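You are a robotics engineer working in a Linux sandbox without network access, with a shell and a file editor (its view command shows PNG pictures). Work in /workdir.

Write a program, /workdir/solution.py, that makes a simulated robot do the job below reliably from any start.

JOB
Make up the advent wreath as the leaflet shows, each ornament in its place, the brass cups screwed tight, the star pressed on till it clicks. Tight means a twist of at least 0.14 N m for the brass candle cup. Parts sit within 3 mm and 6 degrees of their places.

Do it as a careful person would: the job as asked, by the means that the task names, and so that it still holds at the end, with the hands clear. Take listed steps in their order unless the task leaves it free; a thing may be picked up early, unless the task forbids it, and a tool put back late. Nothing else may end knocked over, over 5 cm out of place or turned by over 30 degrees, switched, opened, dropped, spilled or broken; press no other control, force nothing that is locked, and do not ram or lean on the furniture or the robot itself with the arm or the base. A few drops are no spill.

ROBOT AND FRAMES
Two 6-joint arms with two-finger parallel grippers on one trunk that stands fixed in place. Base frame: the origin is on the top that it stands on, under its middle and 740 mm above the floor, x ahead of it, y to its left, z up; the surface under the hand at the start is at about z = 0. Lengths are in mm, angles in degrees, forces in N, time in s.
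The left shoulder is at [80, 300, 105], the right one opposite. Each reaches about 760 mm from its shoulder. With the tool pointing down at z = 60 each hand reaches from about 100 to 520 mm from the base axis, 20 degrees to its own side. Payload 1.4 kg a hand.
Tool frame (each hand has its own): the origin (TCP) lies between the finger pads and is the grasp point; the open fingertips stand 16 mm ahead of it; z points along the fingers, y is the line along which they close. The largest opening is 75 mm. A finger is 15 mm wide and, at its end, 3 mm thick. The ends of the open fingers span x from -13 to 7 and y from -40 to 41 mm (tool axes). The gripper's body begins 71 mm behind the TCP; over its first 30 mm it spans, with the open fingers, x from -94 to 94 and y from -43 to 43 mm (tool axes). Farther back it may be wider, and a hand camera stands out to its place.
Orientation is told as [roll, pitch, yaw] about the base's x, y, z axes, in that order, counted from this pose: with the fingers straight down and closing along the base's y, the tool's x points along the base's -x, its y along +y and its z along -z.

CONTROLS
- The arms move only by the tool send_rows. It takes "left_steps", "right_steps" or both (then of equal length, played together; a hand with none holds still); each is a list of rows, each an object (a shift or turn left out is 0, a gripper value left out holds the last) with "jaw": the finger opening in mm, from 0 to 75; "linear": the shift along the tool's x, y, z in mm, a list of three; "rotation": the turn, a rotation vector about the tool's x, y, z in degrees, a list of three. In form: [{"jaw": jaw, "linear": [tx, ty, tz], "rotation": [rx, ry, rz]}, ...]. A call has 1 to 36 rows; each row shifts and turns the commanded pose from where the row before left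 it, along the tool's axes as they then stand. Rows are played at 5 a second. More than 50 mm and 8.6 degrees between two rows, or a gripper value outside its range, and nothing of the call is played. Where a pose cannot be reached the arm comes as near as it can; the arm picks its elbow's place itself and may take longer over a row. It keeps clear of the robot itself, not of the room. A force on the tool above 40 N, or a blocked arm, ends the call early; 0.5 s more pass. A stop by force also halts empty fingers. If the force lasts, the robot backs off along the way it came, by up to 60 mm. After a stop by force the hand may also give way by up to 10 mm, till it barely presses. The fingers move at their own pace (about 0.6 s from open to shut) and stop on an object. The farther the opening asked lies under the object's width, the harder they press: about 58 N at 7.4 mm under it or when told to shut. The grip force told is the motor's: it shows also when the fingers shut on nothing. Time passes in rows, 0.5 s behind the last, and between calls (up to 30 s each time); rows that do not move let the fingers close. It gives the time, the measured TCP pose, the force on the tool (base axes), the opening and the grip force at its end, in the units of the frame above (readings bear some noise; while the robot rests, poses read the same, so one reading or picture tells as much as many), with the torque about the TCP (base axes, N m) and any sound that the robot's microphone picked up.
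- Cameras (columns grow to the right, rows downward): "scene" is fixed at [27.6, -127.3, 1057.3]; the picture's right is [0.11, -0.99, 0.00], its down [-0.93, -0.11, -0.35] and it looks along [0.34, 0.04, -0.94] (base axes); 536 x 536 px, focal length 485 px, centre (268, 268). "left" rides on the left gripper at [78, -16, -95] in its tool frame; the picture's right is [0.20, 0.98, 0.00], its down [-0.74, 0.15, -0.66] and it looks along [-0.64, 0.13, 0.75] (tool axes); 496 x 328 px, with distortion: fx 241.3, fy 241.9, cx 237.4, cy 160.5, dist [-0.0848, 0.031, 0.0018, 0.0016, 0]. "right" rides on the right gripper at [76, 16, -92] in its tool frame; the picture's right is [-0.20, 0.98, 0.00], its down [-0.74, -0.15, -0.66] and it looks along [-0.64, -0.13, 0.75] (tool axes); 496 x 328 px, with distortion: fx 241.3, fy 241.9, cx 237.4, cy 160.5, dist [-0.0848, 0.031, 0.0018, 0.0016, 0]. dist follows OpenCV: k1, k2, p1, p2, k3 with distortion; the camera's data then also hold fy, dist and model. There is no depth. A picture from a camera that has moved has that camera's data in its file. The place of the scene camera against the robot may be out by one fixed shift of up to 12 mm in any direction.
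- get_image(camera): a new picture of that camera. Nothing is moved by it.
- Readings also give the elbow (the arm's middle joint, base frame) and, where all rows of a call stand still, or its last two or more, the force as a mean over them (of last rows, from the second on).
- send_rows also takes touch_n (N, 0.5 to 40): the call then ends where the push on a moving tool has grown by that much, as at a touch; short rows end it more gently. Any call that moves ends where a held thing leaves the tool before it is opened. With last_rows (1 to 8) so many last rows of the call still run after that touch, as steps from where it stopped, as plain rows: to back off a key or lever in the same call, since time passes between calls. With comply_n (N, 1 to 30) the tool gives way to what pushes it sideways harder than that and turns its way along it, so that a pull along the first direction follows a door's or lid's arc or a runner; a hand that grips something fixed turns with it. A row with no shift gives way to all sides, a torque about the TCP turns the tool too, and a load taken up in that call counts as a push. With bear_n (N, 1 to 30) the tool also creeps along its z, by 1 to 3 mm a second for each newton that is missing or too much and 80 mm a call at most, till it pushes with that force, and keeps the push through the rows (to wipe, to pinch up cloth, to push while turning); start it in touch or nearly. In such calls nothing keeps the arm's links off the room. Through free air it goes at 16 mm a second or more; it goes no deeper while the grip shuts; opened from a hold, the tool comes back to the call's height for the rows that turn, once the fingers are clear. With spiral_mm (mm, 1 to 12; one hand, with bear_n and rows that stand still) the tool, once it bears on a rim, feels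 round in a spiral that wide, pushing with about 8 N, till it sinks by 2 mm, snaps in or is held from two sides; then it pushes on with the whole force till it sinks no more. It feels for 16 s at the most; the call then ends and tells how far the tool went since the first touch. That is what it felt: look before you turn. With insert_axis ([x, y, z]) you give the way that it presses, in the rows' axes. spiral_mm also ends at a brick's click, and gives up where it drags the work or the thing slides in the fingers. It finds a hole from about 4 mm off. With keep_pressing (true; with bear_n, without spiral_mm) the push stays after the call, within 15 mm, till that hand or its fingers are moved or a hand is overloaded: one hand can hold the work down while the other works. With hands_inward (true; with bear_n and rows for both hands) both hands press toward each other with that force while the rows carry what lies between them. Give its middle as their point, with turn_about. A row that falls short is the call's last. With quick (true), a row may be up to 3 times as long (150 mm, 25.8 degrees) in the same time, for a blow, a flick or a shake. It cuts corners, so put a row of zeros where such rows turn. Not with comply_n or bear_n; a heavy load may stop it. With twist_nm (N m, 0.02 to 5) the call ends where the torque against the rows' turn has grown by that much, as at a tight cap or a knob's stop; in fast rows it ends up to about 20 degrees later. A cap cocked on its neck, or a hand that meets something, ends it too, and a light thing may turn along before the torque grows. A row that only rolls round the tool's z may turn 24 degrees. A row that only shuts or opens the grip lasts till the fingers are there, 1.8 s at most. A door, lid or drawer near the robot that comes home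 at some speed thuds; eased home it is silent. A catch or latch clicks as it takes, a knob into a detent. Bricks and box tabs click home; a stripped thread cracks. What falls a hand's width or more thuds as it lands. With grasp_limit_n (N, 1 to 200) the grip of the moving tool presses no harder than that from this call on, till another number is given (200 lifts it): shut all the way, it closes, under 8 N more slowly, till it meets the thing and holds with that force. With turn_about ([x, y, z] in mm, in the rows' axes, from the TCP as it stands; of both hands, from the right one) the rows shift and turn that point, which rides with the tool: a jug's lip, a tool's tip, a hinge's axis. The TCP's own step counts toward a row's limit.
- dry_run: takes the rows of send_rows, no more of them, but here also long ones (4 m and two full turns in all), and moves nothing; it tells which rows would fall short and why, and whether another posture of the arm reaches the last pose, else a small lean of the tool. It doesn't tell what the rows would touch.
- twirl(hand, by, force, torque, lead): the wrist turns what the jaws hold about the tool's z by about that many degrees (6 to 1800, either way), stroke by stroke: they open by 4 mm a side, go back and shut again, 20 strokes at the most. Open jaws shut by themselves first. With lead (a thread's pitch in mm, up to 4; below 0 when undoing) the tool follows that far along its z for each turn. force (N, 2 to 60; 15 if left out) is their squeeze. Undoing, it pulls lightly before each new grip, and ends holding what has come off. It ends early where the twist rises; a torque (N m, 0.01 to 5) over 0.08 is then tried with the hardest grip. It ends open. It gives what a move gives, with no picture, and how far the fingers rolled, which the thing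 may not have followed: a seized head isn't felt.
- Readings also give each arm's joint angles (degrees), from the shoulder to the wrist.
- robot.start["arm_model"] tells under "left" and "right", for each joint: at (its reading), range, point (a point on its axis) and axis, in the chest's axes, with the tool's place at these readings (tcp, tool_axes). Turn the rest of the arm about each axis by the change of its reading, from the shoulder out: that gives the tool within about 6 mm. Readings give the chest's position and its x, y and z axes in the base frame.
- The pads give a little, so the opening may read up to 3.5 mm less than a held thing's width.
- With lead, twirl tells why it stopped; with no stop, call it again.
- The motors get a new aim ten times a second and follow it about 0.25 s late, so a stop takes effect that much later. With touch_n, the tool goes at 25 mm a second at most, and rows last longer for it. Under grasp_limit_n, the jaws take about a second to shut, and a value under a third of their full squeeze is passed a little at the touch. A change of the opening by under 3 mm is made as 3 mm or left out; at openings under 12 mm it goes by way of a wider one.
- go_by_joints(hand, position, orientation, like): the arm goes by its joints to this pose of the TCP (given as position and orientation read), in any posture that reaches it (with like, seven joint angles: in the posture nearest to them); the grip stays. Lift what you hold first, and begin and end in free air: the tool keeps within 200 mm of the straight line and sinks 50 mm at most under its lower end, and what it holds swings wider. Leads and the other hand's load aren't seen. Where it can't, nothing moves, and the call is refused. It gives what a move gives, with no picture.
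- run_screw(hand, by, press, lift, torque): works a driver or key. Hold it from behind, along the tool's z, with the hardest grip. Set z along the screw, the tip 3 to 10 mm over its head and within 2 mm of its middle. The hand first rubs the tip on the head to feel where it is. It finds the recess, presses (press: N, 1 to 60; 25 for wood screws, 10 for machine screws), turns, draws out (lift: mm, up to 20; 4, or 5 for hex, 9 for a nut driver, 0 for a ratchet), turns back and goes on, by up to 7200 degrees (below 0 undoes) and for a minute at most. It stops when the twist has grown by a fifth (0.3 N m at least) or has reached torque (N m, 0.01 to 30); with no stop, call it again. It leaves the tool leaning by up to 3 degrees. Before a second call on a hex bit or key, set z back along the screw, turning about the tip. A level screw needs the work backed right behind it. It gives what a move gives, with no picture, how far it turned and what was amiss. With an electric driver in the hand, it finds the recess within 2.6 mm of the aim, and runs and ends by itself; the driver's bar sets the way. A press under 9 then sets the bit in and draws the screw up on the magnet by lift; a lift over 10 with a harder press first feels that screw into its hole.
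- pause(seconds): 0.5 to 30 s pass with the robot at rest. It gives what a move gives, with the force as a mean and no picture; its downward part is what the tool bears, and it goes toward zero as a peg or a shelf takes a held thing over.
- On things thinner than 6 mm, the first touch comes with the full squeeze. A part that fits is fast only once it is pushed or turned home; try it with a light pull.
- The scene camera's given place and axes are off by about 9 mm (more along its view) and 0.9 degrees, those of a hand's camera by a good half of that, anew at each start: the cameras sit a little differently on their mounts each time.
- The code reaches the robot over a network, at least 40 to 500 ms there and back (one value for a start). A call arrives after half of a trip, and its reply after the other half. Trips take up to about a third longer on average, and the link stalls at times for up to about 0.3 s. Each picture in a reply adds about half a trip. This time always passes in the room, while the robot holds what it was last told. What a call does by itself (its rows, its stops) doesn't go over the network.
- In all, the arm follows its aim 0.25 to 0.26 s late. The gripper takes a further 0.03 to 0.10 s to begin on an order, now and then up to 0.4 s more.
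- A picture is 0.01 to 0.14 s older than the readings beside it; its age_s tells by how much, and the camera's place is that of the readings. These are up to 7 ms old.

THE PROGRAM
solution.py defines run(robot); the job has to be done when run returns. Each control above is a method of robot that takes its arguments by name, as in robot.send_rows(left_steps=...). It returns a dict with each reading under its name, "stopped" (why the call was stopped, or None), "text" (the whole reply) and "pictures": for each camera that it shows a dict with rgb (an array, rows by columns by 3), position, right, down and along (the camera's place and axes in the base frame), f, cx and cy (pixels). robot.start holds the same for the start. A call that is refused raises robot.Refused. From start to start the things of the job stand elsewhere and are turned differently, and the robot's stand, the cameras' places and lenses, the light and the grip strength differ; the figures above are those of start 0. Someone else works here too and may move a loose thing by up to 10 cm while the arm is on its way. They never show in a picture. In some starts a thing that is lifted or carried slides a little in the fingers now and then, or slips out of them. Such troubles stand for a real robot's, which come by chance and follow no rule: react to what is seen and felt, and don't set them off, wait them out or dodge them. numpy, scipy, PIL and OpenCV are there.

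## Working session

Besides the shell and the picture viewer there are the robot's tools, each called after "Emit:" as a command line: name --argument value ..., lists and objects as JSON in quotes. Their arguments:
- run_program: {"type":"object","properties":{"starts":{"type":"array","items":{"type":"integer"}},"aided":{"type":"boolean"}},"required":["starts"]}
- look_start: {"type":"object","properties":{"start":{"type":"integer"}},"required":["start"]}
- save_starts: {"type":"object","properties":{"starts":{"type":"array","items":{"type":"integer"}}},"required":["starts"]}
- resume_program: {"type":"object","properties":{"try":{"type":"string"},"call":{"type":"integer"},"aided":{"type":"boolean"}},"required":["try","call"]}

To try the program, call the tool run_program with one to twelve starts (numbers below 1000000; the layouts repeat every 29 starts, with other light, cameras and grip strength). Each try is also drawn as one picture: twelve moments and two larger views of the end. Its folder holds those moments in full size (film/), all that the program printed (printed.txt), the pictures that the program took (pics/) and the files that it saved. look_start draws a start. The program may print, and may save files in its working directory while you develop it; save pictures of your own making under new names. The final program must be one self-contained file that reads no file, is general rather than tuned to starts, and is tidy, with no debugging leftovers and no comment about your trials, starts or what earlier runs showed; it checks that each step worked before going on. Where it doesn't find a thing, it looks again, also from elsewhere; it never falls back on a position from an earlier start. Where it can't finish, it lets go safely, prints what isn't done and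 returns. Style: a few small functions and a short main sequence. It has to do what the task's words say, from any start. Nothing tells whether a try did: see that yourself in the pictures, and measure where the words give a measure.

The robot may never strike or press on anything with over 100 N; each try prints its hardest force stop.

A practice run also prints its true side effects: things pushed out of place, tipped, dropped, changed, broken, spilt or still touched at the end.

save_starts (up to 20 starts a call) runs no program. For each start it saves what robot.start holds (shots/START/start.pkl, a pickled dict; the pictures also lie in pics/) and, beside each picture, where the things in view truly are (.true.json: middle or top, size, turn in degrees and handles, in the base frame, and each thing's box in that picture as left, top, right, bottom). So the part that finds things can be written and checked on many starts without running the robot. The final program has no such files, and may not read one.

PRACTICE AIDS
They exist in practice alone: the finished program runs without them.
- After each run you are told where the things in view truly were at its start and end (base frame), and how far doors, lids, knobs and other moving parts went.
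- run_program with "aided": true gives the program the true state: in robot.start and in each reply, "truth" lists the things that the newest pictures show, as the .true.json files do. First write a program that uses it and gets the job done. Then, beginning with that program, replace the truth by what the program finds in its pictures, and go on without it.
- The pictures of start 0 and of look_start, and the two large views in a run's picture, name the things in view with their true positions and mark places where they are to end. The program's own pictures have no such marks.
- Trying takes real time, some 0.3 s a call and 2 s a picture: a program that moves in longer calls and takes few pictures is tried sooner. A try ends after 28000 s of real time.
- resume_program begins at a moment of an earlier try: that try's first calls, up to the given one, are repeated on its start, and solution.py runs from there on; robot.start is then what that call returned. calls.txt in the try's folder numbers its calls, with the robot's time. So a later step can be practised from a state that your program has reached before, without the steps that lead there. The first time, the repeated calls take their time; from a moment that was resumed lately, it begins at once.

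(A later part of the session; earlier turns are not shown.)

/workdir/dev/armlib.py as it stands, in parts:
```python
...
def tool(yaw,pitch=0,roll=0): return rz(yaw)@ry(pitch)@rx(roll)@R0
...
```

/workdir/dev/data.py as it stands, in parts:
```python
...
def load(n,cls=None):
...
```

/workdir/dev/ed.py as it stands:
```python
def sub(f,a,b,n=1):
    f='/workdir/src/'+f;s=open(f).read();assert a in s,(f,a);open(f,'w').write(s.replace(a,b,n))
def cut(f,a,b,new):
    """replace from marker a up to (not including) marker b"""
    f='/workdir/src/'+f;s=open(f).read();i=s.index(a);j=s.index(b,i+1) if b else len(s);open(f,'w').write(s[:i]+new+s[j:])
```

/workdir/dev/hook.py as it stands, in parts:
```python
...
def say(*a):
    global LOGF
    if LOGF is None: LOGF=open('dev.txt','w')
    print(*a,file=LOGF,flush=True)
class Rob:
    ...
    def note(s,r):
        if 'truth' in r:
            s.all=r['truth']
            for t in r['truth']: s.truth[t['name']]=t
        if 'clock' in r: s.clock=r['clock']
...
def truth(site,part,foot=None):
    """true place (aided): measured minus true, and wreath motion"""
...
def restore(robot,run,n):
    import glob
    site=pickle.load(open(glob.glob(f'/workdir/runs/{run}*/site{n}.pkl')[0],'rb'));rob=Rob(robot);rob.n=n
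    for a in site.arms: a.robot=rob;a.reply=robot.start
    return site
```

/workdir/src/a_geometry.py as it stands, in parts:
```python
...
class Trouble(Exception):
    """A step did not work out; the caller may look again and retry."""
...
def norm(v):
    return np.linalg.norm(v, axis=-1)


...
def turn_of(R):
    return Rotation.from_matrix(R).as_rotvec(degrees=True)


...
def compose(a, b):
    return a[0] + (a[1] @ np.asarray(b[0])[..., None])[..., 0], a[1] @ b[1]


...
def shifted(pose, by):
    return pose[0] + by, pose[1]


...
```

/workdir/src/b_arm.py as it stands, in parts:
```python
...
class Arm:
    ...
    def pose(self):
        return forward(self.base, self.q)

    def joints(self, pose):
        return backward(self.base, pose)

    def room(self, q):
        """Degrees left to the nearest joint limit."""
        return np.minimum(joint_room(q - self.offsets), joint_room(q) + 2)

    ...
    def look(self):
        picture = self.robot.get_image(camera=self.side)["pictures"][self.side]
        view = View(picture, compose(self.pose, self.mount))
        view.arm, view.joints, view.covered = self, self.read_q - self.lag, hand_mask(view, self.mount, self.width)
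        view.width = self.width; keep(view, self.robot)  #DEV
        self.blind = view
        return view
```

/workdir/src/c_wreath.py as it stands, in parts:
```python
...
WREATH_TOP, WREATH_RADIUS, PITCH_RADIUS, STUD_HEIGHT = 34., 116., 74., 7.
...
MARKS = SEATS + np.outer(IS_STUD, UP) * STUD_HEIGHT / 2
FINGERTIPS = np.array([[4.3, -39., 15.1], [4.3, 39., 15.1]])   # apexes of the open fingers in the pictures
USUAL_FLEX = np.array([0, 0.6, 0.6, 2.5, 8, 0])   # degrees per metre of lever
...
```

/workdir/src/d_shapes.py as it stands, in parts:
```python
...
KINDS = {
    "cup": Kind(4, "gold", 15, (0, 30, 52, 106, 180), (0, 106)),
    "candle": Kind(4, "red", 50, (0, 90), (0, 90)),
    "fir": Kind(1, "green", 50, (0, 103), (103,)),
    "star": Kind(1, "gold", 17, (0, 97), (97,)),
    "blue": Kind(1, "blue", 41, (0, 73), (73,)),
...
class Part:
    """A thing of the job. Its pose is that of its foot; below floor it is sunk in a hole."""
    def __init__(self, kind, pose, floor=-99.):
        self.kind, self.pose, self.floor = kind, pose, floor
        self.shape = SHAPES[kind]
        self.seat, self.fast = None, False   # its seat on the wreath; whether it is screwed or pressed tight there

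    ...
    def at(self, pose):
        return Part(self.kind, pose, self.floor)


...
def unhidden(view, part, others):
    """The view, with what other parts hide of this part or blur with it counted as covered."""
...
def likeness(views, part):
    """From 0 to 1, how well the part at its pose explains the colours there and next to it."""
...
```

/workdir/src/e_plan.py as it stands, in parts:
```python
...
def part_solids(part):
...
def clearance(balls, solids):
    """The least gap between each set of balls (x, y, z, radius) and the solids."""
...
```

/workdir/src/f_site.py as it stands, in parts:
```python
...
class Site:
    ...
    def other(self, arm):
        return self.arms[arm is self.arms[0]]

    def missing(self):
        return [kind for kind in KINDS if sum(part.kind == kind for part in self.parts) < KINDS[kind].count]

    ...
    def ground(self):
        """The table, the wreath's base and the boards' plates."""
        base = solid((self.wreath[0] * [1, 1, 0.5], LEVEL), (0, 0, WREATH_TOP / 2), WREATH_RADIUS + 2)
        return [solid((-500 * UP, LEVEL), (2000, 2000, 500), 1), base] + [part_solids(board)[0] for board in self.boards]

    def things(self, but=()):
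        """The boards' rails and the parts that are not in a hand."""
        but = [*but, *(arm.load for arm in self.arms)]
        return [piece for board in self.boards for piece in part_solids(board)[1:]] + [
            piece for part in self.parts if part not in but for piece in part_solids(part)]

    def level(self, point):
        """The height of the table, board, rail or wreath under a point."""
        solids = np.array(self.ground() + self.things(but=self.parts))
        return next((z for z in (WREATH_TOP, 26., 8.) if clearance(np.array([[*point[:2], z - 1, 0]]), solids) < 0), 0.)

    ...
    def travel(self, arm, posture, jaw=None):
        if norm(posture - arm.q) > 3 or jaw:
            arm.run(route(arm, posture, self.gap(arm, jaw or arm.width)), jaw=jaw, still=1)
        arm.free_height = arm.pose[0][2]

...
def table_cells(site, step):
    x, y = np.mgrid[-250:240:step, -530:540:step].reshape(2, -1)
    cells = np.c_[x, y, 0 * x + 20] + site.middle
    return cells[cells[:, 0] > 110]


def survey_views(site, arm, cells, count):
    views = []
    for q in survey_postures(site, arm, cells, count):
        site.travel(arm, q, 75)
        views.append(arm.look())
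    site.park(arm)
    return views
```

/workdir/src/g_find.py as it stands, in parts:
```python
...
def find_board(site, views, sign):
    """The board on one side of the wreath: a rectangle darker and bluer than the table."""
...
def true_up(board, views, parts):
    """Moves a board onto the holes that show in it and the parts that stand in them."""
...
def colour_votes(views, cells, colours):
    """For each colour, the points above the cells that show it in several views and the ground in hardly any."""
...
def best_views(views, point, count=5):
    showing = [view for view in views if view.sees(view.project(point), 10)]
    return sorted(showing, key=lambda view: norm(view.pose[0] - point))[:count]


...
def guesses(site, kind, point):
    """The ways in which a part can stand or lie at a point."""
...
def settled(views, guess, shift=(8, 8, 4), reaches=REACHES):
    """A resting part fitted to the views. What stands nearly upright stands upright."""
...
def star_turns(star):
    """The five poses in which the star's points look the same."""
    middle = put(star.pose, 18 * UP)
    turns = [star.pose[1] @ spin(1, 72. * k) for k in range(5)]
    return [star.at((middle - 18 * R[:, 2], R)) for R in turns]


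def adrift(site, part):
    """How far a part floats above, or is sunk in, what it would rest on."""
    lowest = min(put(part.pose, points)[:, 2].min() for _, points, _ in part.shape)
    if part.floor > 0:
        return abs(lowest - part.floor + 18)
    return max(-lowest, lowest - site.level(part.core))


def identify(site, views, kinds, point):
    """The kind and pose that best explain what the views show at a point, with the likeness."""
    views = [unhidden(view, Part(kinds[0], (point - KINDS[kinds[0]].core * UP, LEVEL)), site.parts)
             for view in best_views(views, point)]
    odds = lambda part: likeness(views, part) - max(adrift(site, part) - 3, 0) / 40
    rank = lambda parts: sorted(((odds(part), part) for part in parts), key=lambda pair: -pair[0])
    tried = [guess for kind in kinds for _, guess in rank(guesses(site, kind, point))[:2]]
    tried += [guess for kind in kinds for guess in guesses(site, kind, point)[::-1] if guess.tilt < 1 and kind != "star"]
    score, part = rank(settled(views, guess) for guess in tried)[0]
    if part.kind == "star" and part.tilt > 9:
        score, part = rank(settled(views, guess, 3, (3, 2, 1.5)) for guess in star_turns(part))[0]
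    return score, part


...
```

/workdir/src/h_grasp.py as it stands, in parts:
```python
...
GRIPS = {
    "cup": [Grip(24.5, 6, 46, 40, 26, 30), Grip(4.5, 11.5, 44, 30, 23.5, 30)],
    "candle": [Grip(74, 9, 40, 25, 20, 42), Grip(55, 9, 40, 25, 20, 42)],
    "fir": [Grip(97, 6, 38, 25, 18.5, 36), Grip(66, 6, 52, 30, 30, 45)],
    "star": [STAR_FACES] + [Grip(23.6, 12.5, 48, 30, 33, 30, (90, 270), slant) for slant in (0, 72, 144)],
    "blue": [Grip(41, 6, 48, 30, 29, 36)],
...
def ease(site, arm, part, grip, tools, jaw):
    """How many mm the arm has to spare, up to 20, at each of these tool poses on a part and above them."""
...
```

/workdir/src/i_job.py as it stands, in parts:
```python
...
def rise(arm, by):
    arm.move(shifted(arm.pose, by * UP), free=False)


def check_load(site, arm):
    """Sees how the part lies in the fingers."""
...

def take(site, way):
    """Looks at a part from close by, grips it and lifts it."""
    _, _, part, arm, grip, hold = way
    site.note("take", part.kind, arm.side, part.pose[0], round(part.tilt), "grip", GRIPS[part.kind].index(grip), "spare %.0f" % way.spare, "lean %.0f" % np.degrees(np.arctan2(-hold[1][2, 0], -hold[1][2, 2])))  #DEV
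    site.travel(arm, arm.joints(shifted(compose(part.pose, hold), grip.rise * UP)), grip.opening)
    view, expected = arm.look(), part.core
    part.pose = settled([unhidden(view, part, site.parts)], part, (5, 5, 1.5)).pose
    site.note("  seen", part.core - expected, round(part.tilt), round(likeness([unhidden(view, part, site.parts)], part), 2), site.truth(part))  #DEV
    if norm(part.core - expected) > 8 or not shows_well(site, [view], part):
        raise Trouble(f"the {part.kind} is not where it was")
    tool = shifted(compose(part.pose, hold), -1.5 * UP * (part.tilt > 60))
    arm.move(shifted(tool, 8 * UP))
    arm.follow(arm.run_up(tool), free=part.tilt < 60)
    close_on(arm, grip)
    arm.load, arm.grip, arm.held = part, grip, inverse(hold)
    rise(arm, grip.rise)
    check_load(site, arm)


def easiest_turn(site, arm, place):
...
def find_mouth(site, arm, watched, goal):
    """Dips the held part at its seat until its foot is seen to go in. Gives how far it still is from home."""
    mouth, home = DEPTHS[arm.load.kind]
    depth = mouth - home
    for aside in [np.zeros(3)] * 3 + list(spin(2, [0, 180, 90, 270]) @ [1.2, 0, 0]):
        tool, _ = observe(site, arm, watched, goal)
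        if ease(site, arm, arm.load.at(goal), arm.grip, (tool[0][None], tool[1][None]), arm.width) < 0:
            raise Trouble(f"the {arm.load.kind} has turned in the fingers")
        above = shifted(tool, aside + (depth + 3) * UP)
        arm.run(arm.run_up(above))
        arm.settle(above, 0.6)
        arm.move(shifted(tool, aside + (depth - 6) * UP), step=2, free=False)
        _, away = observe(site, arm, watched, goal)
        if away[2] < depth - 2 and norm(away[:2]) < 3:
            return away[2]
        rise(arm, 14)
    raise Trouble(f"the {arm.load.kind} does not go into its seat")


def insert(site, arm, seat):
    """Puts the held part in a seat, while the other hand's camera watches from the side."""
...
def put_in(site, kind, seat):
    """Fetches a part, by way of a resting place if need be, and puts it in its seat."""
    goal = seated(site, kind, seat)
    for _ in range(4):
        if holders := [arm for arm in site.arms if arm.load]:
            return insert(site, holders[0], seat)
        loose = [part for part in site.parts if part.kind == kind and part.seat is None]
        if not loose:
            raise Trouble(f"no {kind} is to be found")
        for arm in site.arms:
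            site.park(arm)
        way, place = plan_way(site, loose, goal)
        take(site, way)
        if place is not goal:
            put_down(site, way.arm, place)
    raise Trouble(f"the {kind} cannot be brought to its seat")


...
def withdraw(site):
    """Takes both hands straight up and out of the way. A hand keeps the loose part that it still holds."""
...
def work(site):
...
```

```bash
cd /workdir; cat runs/027_start1/dev.txt runs/027_start6/dev.txt | cut -c1-260
```

```text
[44] learnt [362.88  38.52  -0.69] 0.58 20
[60] found gold [231.13 313.6   16.76] cup 0.78 [227.88 299.96  17.97] 98
[60] found gold [305.69 441.77  16.95] cup 0.97 [305.83 442.42   0.89] 0
[60] found gold [212.8  388.17  17.48] cup 0.96 [212.03 387.5    0.43] 0
[60] found gold [501.27 308.5   17.66] cup 0.96 [503.51 309.71  -0.43] 0
[60] found gold [213.17 389.56  44.39] star 0.0 [213.17 389.56   0.  ] 0
[60] found gold [490.88 311.73  43.09] star 0.0 [490.88 311.73   0.  ] 0
[60] found gold [307.07 431.84  40.37] star 0.0 [307.07 431.84   0.  ] 0
[60] found pink [401.75 326.08  31.87] rose 0.38 [438.11 344.88  31.12] 76
[60] found pink [401.67 375.52  34.9 ] rose 0.25 [441.02 389.12  31.13] 75
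[60] found pink [401.5  229.14  27.4 ] rose 0.22 [435.92 242.56  34.39] 80
[60] found pink [401.71 279.85  31.02] rose 0.21 [439.16 272.86  32.83] 77
[60] found pink [397.76 326.13  64.18] rose 0.41 [440.12 337.99  33.6 ] 77
[60] found pink [398.94 229.27  94.25] rose 0.22 [413.63 263.7   27.76] 69
[60] found pink [400.71 371.63  65.28] rose 0.26 [405.34 381.25   6.07] 0
[60] found pink [394.88 283.25  56.55] rose 0.2 [398.73 282.22   4.63] 0
[60] found pink [398.21 277.74  99.89] rose 0.23 [398.93 279.26   7.37] 0
[60] found pink [397.79 326.77  91.92] rose 0.41 [436.96 346.16  32.48] 76
[60] found red [403.08 329.33  78.51] candle 0.81 [403.75 328.6    9.31] 0
[60] found red [408.31 378.95  42.18] candle 0.81 [404.48 378.55   9.15] 0
[60] found red [401.49 227.74  78.77] candle 0.81 [402.63 228.52   9.11] 0
[60] found red [402.12 278.39  77.96] candle 0.83 [403.24 278.54   9.24] 0
[75] found gold [ 329.15 -382.31   40.14] gold 0.94 [ 328.83 -382.79    1.15] 0
[75] found gold [ 412.16 -361.43   14.66] star 0.94 [ 414.02 -377.26   15.31] 94
[75] found blue [ 316.99 -231.36   48.24] blue 0.86 [ 316.84 -231.37    8.32] 0
[75] found green [ 482.74 -249.99   35.09] fir 0.85 [ 483.66 -249.3    -0.84] 0
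[75] found pink [ 317.16 -281.47   44.15] rose 0.88 [ 316.21 -281.54    6.72] 0
[75] found cone [ 479.69 -410.6    30.49] cone 0.82 [ 479.56 -410.73    0.81] 0
checkpoint 75 clock 160.7 cpu 14
[75] take cup left [305.82 442.45   0.8 ] 0 grip 0 spare 20 lean 18
[77]   seen [ 1.23  1.98 -0.27] 0 1.0 | err [5. 3. 1.] tilt 0 foot 0.0 yaw 70.0
[82]   held [-0.78  0.36 -1.71] 1.2 1.0 26.2 | err [5. 3. 2.] tilt 1 foot 28.0 yaw 70.0
[83] insert cup 7 left [-41.23  38.62  62.86  59.75   1.33  -0.85] watched True
[86]   obs [-2.05 -1.03 16.08] tilt 1.0 held [ 0.78 -0.11 -1.18] fix [0.28 0.24 0.54] [-0.    0.45 -0.56] [3, 5] like 0.96 | err [-0. -1.  0.] tilt 2 foot 53.0 yaw -18.0
[86] TROUBLE ('cup', 7) the cup has turned in the fingers
checkpoint 92 clock 203.1 cpu 18
[93] insert cup 7 left [-41.19  38.09  64.43  57.91   1.48  -0.87] watched True
[96]   obs [-0.85 -2.52 13.42] tilt 0.6 held [0.1  0.18 0.01] fix [0.5  0.56 0.67] [-0.24 -0.34 -0.24] [3, 4] like 0.97 | err [-0. -2.  0.] tilt 2 foot 50.0 yaw -18.0
[96] TROUBLE ('cup', 7) the cup has turned in the fingers
[103] put down cup [332.88 488.52   0.  ] 0
[104]   held [-1.23 -0.22  1.43] 2.6 1.0 26.2 | err [6. 2. 2.] tilt 3 foot 15.0 yaw 63.0
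[124] found gold [329.67 487.08  17.07] cup 0.98 [330.18 486.98   1.49] 0
[124] found gold [232.92 314.42  16.68] cup 0.98 [232.64 313.79   1.01] 0
[124] found gold [502.91 311.32  16.88] cup 0.96 [503.24 310.58   1.16] 0
[124] found gold [212.68 387.95  16.79] cup 0.95 [212.42 387.71   1.82] 0
[124] found gold [211.54 389.91  43.81] star 0.0 [211.54 389.91   0.  ] 0
[124] found gold [234.01 315.86  41.57] star 0.0 [234.01 315.86   0.  ] 0
[124] found gold [327.38 481.3   40.84] star 0.0 [327.38 481.3    0.  ] 0
[124] found gold [492.43 312.38  40.  ] star 0.0 [492.43 312.38   0.  ] 0
[124] found pink [400.4  278.75  32.34] rose 0.26 [416.91 314.03  30.04] 77
[124] found pink [401.25 228.87  30.77] rose 0.26 [436.58 245.63  31.76] 77
[124] found pink [400.73 327.69  29.04] rose 0.25 [403.23 327.58   9.88] 0
[124] found pink [397.38 335.39  62.58] rose 0.24 [424.12 298.6   35.54] 82
[124] found pink [399.27 376.13  40.85] rose 0.16 [409.8  341.04  31.88] 74
[124] found pink [398.42 279.48  60.71] rose 0.29 [417.71 314.07  29.56] 77
[124] found pink [395.95 228.38  57.5 ] rose 0.26 [436.24 246.4   30.66] 76
[124] found pink [396.13 331.77  85.5 ] rose 0.24 [409.83 292.26  33.08] 77
[124] found pink [398.38 374.52 100.2 ] rose 0.13 [436.76 361.41  33.36] 77
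[124] found pink [405.59 319.09  50.  ] rose 0.17 [398.91 355.18  30.69] 72
[124] found red [403.62 378.37  64.3 ] candle 0.82 [404.26 378.91   9.84] 0
[124] found red [404.25 228.62  37.71] candle 0.82 [402.78 229.13   9.46] 0
[124] found red [403.87 279.44  38.85] candle 0.83 [403.47 279.19   9.64] 0
[124] found red [403.61 329.82  84.63] candle 0.86 [403.87 329.61   9.54] 0
[139] found gold [ 412.08 -362.56   14.56] star 0.88 [ 414.48 -377.26   14.23] 89
[139] found gold [ 328.42 -382.08   39.63] gold 0.93 [ 329.09 -382.64    0.98] 0
[139] found blue [ 318.16 -232.6    44.62] blue 0.87 [ 316.68 -231.34    8.56] 0
[139] found green [ 481.17 -251.42   35.78] fir 0.83 [ 483.66 -249.43   -0.59] 0
[139] found pink [ 317.41 -281.34   44.49] rose 0.88 [ 316.11 -281.23    6.94] 0
[139] found cone [ 480.02 -411.13   31.12] cone 0.79 [ 479.25 -410.96    0.08] 0
checkpoint 139 clock 312.6 cpu 30
[139] take cup left [330.18 486.98   1.5 ] 0 grip 0 spare 20 lean 18
[141]   seen [0.74 0.79 0.13] 0 1.0 | err [6. 1. 2.] tilt 0 foot 0.0 yaw 62.0
[146]   held [-2.07  0.12 -0.82] 0.7 1.0 25.8 | err [7. 2. 2.] tilt 1 foot 26.0 yaw 62.0
[147] insert cup 7 left [-41.48  40.53  59.53  63.25   0.68  -0.87] watched True
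[150]   obs [-4.42  0.54 15.2 ] tilt 3.3 held [ 1.61  0.25 -1.69] fix [0.72 0.68 0.61] [ 0.59  0.11 -0.35] [3, 5] like 0.97 | err [-0. -1.  0.] tilt 1 foot 53.0 yaw -12.0
[150] TROUBLE ('cup', 7) the cup has turned in the fingers
[44] learnt [286.12 -82.84   3.23] 0.54 20
[59] found pink [340.62 195.41  47.  ] rose 0.03 [372.67 163.41  32.95] 75
[59] found pink [338.12 241.16  28.8 ] rose 0.02 [343.27 237.34   8.11] 0
[59] found pink [347.41  84.16  26.  ] rose 0.02 [345.53  86.98   6.18] 0
[59] found green [269.81  42.17  36.06] fir 0.47 [308.6   62.8   31.85] 97
[59] found green [300.02  41.06  37.95] fir 0.29 [252.17  54.8   34.55] 98
[59] found green [251.54  35.74  28.95] fir 0.52 [287.97  64.94  24.12] 90
[59] found gold [267.36 189.58  19.97] cup 0.83 [268.3  189.22   8.98] 0
[59] found gold [262.17 273.93  18.07] cup 0.98 [263.3  271.04   8.96] 0
[59] found gold [437.47 110.71  16.64] cup 0.97 [440.31 111.54  -0.47] 0
[59] found gold [151.32 148.6   16.86] cup 1.0 [150.65 150.68   0.32] 0
[59] found gold [266.68 193.77  49.02] star 0.0 [266.68 193.77   8.  ] 0
[59] found gold [420.12 107.96  32.3 ] star 0.0 [420.12 107.96   0.  ] 0
[59] found gold [257.53 275.63  49.88] star 0.0 [257.53 275.63   8.  ] 0
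[59] found gold [235.62 246.97  85.06] star 0.0 [235.62 246.97   8.  ] 0
[59] found gold [152.86 145.74  40.  ] star 0.0 [152.86 145.74   0.  ] 0
[59] found red [350.74  88.12  52.87] candle 0.82 [348.62  89.66   9.33] 0
[59] found red [351.58 138.56  41.52] candle 0.8 [348.51 139.94   8.93] 0
[59] found red [347.33 239.44  85.34] candle 0.8 [347.68 239.64   9.45] 0
[59] found red [349.99 191.18  36.67] candle 0.83 [347.9  189.83   9.17] 0
[74] found pink [ 271.27 -431.71   42.56] rose 0.86 [ 266.73 -429.47    7.32] 0
[74] found blue [ 443.63 -493.96   39.53] blue 0.72 [ 443.82 -493.45    0.33] 0
[74] found cone [ 354.5  -495.7    37.38] cone 0.69 [ 352.65 -496.3     9.14] 0
[74] found gold [ 348.7  -438.12   22.29] star 0.87 [ 348.28 -438.38    9.86] 0
[74] found gold [ 441.61 -275.28   38.79] gold 0.93 [ 445.47 -277.79   -0.56] 0
checkpoint 74 clock 154.8 cpu 12
[74] take cup right [150.67 150.68   0.33] 0 grip 0 spare 20 lean 12
[76]   seen [ 1.17 -0.1  -0.8 ] 0 0.99 | err [-2. -0. -0.] tilt 0 foot 0.0 yaw 62.0
[81]   held [-1.61 -0.95 -0.85] 1.1 1.0 26.2 | err [-2.  0. -0.] tilt 0 foot 27.0 yaw 62.0
[82] insert cup 7 right [ 29.71  12.17 101.45  55.54   0.22   7.06] watched True
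[85]   obs [-1.53 -3.06 13.19] tilt 2.6 held [ 1.94  0.97 -2.62] fix [-0.27  0.42  0.94] [0.14 0.32 0.5 ] [4, 7] like 0.98 | err [0. 0. 0.] tilt 1 foot 50.0 yaw 5.0
[85] TROUBLE ('cup', 7) the cup has turned in the fingers
checkpoint 91 clock 197.8 cpu 16
[92] insert cup 7 right [ 30.93  11.16 102.83  52.89  -1.01  -2.03] watched True
[95]   obs [ 0.87  3.49 12.51] tilt 0.9 held [-0.24  0.03  0.02] fix [ 0.67 -0.37  1.29] [0.48 0.17 0.47] [4, 7] like 0.96 | err [-0.  0.  1.] tilt 2 foot 49.0 yaw 16.0
[95] TROUBLE ('cup', 7) the cup has turned in the fingers
[102] put down cup [ 156.12 -532.84    0.  ] 0
[103]   held [-0.41  0.38  0.05] 1.5 0.99 26.2 | err [ 4. -2.  3.] tilt 2 foot 16.0 yaw -77.0
[123] found pink [343.7  139.54  28.96] rose 0.12 [380.72 121.86  33.43] 77
[123] found pink [343.54 190.2   31.25] rose 0.13 [346.88 188.48   6.9 ] 0
[123] found pink [342.67 142.79  48.91] rose 0.13 [381.03 122.32  33.4 ] 79
[123] found pink [345.18  88.28  37.94] rose 0.1 [373.14 117.84  31.69] 77
[123] found pink [338.54 186.66  63.33] rose 0.11 [341.31 189.86   7.08] 0
[123] found pink [338.51 236.85  42.15] rose 0.06 [360.   272.48  30.48] 72
[123] found gold [269.08 189.36  25.59] cup 0.96 [268.24 188.77   9.09] 0
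[123] found gold [439.85 110.17  16.31] cup 0.94 [440.48 111.55  -0.76] 0
[123] found gold [261.98 272.04  17.33] cup 0.98 [263.25 271.33   9.23] 0
[123] found gold [426.29 107.09  35.56] cup 0.0 [426.29 107.09   0.  ] 0
[123] found red [350.5  139.54  41.24] candle 0.81 [349.26 139.72   8.29] 0
[123] found red [345.8  188.1   82.35] candle 0.83 [348.51 189.86   8.63] 0
[123] found red [346.3  238.92  84.86] candle 0.82 [348.06 239.9    8.53] 0
[123] found red [353.65  90.97  37.4 ] candle 0.85 [348.97  89.38   8.77] 0
[138] found pink [ 266.74 -430.42   44.26] rose 0.87 [ 266.76 -430.09    7.1 ] 0
[138] found blue [ 443.19 -493.05   39.81] blue 0.71 [ 443.5  -492.93    1.13] 0
[138] found green [ 433.91 -353.19   35.56] fir 0.8 [ 436.44 -352.62    0.46] 0
[138] found cone [ 354.22 -496.59   36.13] cone 0.67 [ 353.75 -496.57    8.56] 0
[138] found gold [ 348.66 -436.86   22.01] star 0.88 [ 348.25 -437.71    9.83] 0
[138] found gold [ 445.71 -277.5    39.5 ] gold 0.95 [ 444.69 -277.6     1.12] 0
[138] found gold [ 159.27 -526.76   16.9 ] cup 0.99 [ 159.04 -528.51    0.75] 0
checkpoint 138 clock 303.8 cpu 26
[138] take cup right [ 159.05 -528.5     0.76] 0 grip 0 spare 20 lean 12
[140]   seen [-0.21 -1.32  1.02] 0 0.99 | err [ 4. -3.  2.] tilt 0 foot 0.0 yaw -78.0
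[145]   held [-0.42 -0.13 -1.25] 0.9 0.99 26.0 | err [ 4. -2.  3.] tilt 0 foot 29.0 yaw -78.0
[146] insert cup 7 right [31.04 13.16 99.82 56.78 -1.01 -2.03] watched True
[149]   obs [-2.23  2.82 12.69] tilt 0.8 held [-0.07 -0.02  0.01] fix [ 0.98 -0.77  1.14] [-0.13 -0.13 -0.  ] [4, 5] like 0.97 | err [-0.  1.  1.] tilt 1 foot 50.0 yaw 26.0
[149] TROUBLE ('cup', 7) the cup has turned in the fingers
```

```bash
cd /workdir; python - <<'E'
import sys;sys.path.insert(0,'dev')
from ed import *
sub('i_job.py','''        if ease(site, arm, arm.load.at(goal), arm.grip, (tool[0][None], tool[1][None]), arm.width) < 0:
''','''        if norm(turn_of(tool[1] @ planned.T)) > 12:
''')
sub('i_job.py','''    depth = mouth - home
    for aside''','''    depth, planned = mouth - home, arm.pose[1]
    for aside''')
cut('g_find.py','def adrift(','def identify','''def sunk(site, part):
    """How deep a part reaches into the table, the wreath's base or a board's plate."""
    corners = put(part.pose, np.vstack([points for _, points, _ in part.shape]))
    return -clearance(np.c_[corners, 0 * corners[:, 0]], np.array(site.ground()))


def adrift(site, part):
    """How far a part floats above, or is sunk in, what it would rest on."""
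    lowest = min(put(part.pose, points)[:, 2].min() for _, points, _ in part.shape)
    if part.floor > 0:
        return abs(lowest - part.floor + 18)
    return max(sunk(site, part), lowest - site.level(part.core))


''')
cut('g_find.py','def identify(',None,'''def identify(site, views, kinds, point, known):
    """The part, of one of these kinds, that best explains what the views show at a point beside the known parts."""
    def rank(parts):
        for part in parts:
            part.score = likeness(views, part) - max(adrift(site, part) - 3, 0) / 40
        return sorted(parts, key=lambda part: -part.score)

    views = [unhidden(view, Part(kinds[0], (point - KINDS[kinds[0]].core * UP, LEVEL)), known)
             for view in best_views(views, point)]
    tried = [guess for kind in kinds for guess in rank(guesses(site, kind, point))[:2]]
    tried += [guess for kind in kinds for guess in guesses(site, kind, point) if guess.tilt < 1 and kind != "star"]
    part = rank([settled(views, guess) for guess in tried])[0]
    if part.kind == "star" and part.tilt > 9:
        part = rank([settled(views, guess, 3, (3, 2, 1.5)) for guess in star_turns(part)])[0]
    return part


def densest(points, weights):
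    tree = KDTree(points)
    point = points[np.argmax([weights[near].sum() for near in tree.query_ball_point(points, 13)])]
    for _ in range(3):
        near = tree.query_ball_point(point, 22)
        point = np.average(points[near], axis=0, weights=weights[near])
    return point


def find_parts(site, views, cells):
    """Adds the parts that show above the cells and are not yet known."""
    grid, votes = colour_votes(views, cells, dict.fromkeys(kind.colour for kind in KINDS.values()))
    ruled_out = (norm((grid - site.wreath[0])[..., :2]) < WREATH_RADIUS + 12) & (grid[..., 2] < WREATH_TOP + 6)
    ruled_out |= norm(grid - put(site.wreath, BOW)) < 32
    ruled_out |= clearance(np.concatenate([grid, 0 * grid[..., :1]], -1)[..., None, :], np.array(site.room())) < 5
    for colour, weight in votes.items():
        points, weight = grid[(weight > 0) & ~ruled_out], weight[(weight > 0) & ~ruled_out]
        kinds = [kind for kind in KINDS if KINDS[kind].colour == colour]
        for _ in range(sum(KINDS[kind].count for kind in kinds) + 3):
            keep = clearance(np.c_[points, 0 * weight][:, None], np.array(site.things())) > 8 if len(points) else []
            points, weight = points[keep], weight[keep]
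            if weight.sum() < 15:
                break
            point = densest(points, weight)
            part = identify(site, views, kinds, point, site.parts)
            if part.score > 0.3: site.note("found", colour, point, part.kind, round(part.score, 2), part.pose[0], round(part.tilt))  #DEV
            site.parts += [part] * (part.score > 0.5)
            points, weight = points[norm(points - point) > 18], weight[norm(points - point) > 18]


def take_stock(site, arm, views, cells):
    """Adds what one arm's views show of the board and the parts on its side. Of surplus parts, the likeliest stay."""
    if len(site.boards) < 2:
        site.boards.append(find_board(site, views, arm.sign))
    known = len(site.parts)
    find_parts(site, views, cells)
    true_up(site.boards[arm.sign < 0], views, site.parts)
    for part in site.parts[known:]:
        part.pose = settled([unhidden(view, part, site.parts) for view in best_views(views, part.core)], part).pose
        part.pose = shifted(part.pose, np.clip(sunk(site, part), 0, 4) * UP)
    site.parts.sort(key=lambda part: (part.seat is None, -part.score))
    site.parts = [part for i, part in enumerate(site.parts)
                  if sum(other.kind == part.kind for other in site.parts[:i]) < KINDS[part.kind].count]


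def survey(site):
    """Finds all parts that are not on the wreath. While some are missing, it looks again from elsewhere."""
    site.parts = [part for part in site.parts if part.seat is not None]
    site.unseen = True
    cells, views = table_cells(site, 35), {arm: [] for arm in site.arms}
    for start in (120, -60, -60):
        for arm in site.arms:
            own = cells[(cells - site.middle)[:, 1] * arm.sign > start]
            if site.missing():
                views[arm] += survey_views(site, arm, own, 7)
                take_stock(site, arm, views[arm], own)
    site.unseen = False
''')
sub('g_find.py','''clearance(np.c_[points, 0 * weight][:, None], np.array(site.things())) > 8 if len(points) else []
            points, weight = points[keep], weight[keep]
''','''np.ones(len(points), bool)
            for known in site.parts:
                keep &= clearance(np.c_[points, 0 * weight][:, None], np.array(part_solids(known))) > 8
            points, weight = points[keep], weight[keep]
''')
sub('c_wreath.py','FINGERTIPS =','BOW = np.array([-122., 0., -12.])\nFINGERTIPS =')
sub('d_shapes.py','''        self.seat, self.fast''','''        self.score = 1.   # how well it explained the pictures in which it was found
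        self.seat, self.fast''')
cut('i_job.py','def take(','    tool = shifted(compose(part.pose, hold), -1.5','''def look_closely(site, arm, part):
    """Corrects a part's pose from close by. Tells whether it lies much as was thought."""
    view, expected, others = arm.look(), part.pose, [other for other in site.parts if other is not part]
    clear = [unhidden(view, part, others)]
    fitted = settled(clear, part, (5, 5, 1.5))
    fresh = identify(site, [view], [part.kind], part.core, others) if likeness(clear, fitted) < 0.9 else fitted
    seen = fresh if fresh is not fitted and fresh.score > likeness(clear, fitted) + 0.12 else fitted
    site.note("  seen", seen.core - part.core, round(seen.tilt), round(likeness(clear, fitted), 2), round(fresh.score, 2), site.truth(seen))  #DEV
    if likeness(clear, seen) < 0.5:
        raise Trouble(f"the {part.kind} is not where it was")
    part.pose, part.floor = seen.pose, seen.floor
    return seen is fitted and norm(part.pose[0] - expected[0]) < 8


def take(site, way):
    """Grips a part and lifts it. Tells whether it lay as planned for."""
    _, _, part, arm, grip, hold = way
    site.note("take", part.kind, arm.side, part.pose[0], round(part.tilt), "grip", GRIPS[part.kind].index(grip), "spare %.0f" % way.spare, "lean %.0f" % np.degrees(np.arctan2(-hold[1][2, 0], -hold[1][2, 2])))  #DEV
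    site.travel(arm, arm.joints(shifted(compose(part.pose, hold), grip.rise * UP)), grip.opening)
    if not look_closely(site, arm, part):
        return False
''')
sub('i_job.py','''    rise(arm, grip.rise)
    check_load(site, arm)
''','''    rise(arm, grip.rise)
    check_load(site, arm)
    return True
''')
sub('i_job.py','''        take(site, way)
        if place is not goal:
''','''        if take(site, way) and place is not goal:
''')
sub('i_job.py','''    for _ in range(4):
        if holders''','''    for _ in range(6):
        if holders''')
E
cat > dev/mk.py <<'E'
"""writes the development stub: mk.py [RUN CALL]"""
import sys
body="i_job.run(Rob(robot))"
if len(sys.argv)>2: body=f"site=restore(robot,'{sys.argv[1]}',{sys.argv[2]});[setattr(p,'score',getattr(p,'score',1.)) for p in site.parts];i_job.work(site);i_job.withdraw(site)"
open('/workdir/solution.py','w').write(f"""import sys;sys.path.insert(0,'/workdir/dev')
from hook import *
import i_job,traceback
def run(robot):
    try: {body}
    except Exception: say(traceback.format_exc())
""")
E
export OMP_NUM_THREADS=1; (python dev/det.py "layouts()[:5]" > /tmp/a.txt 2>&1 & python dev/det.py "layouts()[5:]" > /tmp/b.txt 2>&1; wait); cat /tmp/a.txt /tmp/b.txt | cut -c1-200; python dev/mk.py 027_start6 138
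```

```text
rms 0.55 Traceback (most recent call last):
  File "/workdir/dev/det.py", line 27, in <module>
    s=detect(n,len(sys.argv)>2);print('==',n,'%.0fs'%s.cpu,'missing',s.missing())
  File "/workdir/dev/det.py", line 20, in detect
    own=[v for v in V if v.arm is a];take_stock(s,a,own,cells[(cells[:,1]-s.wreath[0][1])*a.sign>120])
                                     ~~~~~~~~~~^^^^^^^^^^^^^^^^^^^^^^^^^^^^^^^^^^^^^^^^^^^^^^^^^^^^^^^
  File "/workdir/src/g_find.py", line 167, in take_stock
    find_parts(site, views, cells)
    ~~~~~~~~~~^^^^^^^^^^^^^^^^^^^^
  File "/workdir/src/g_find.py", line 158, in find_parts
    site.parts += [part] * (part.score > 0.5)
                  ~~~~~~~^~~~~~~~~~~~~~~~~~~~
TypeError: can't multiply sequence by non-int of type 'numpy.bool'
Traceback (most recent call last):
  File "/workdir/dev/det.py", line 27, in <module>
    s=detect(n,len(sys.argv)>2);print('==',n,'%.0fs'%s.cpu,'missing',s.missing())
  File "/workdir/dev/det.py", line 7, in detect
    s=load(n);s.middle=s.wreath[0]*[1,1,0]
  File "/workdir/dev/data.py", line 12, in load
    st=pickle.load(open(glob.glob(run+'/state*.pkl')[0],'rb'));cls=cls or Site;s=cls.__new__(cls);s.arms=[]
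                        ~~~~~~~~~~~~~~~~~~~~~~~~~~~~^^^
IndexError: list index out of range
```

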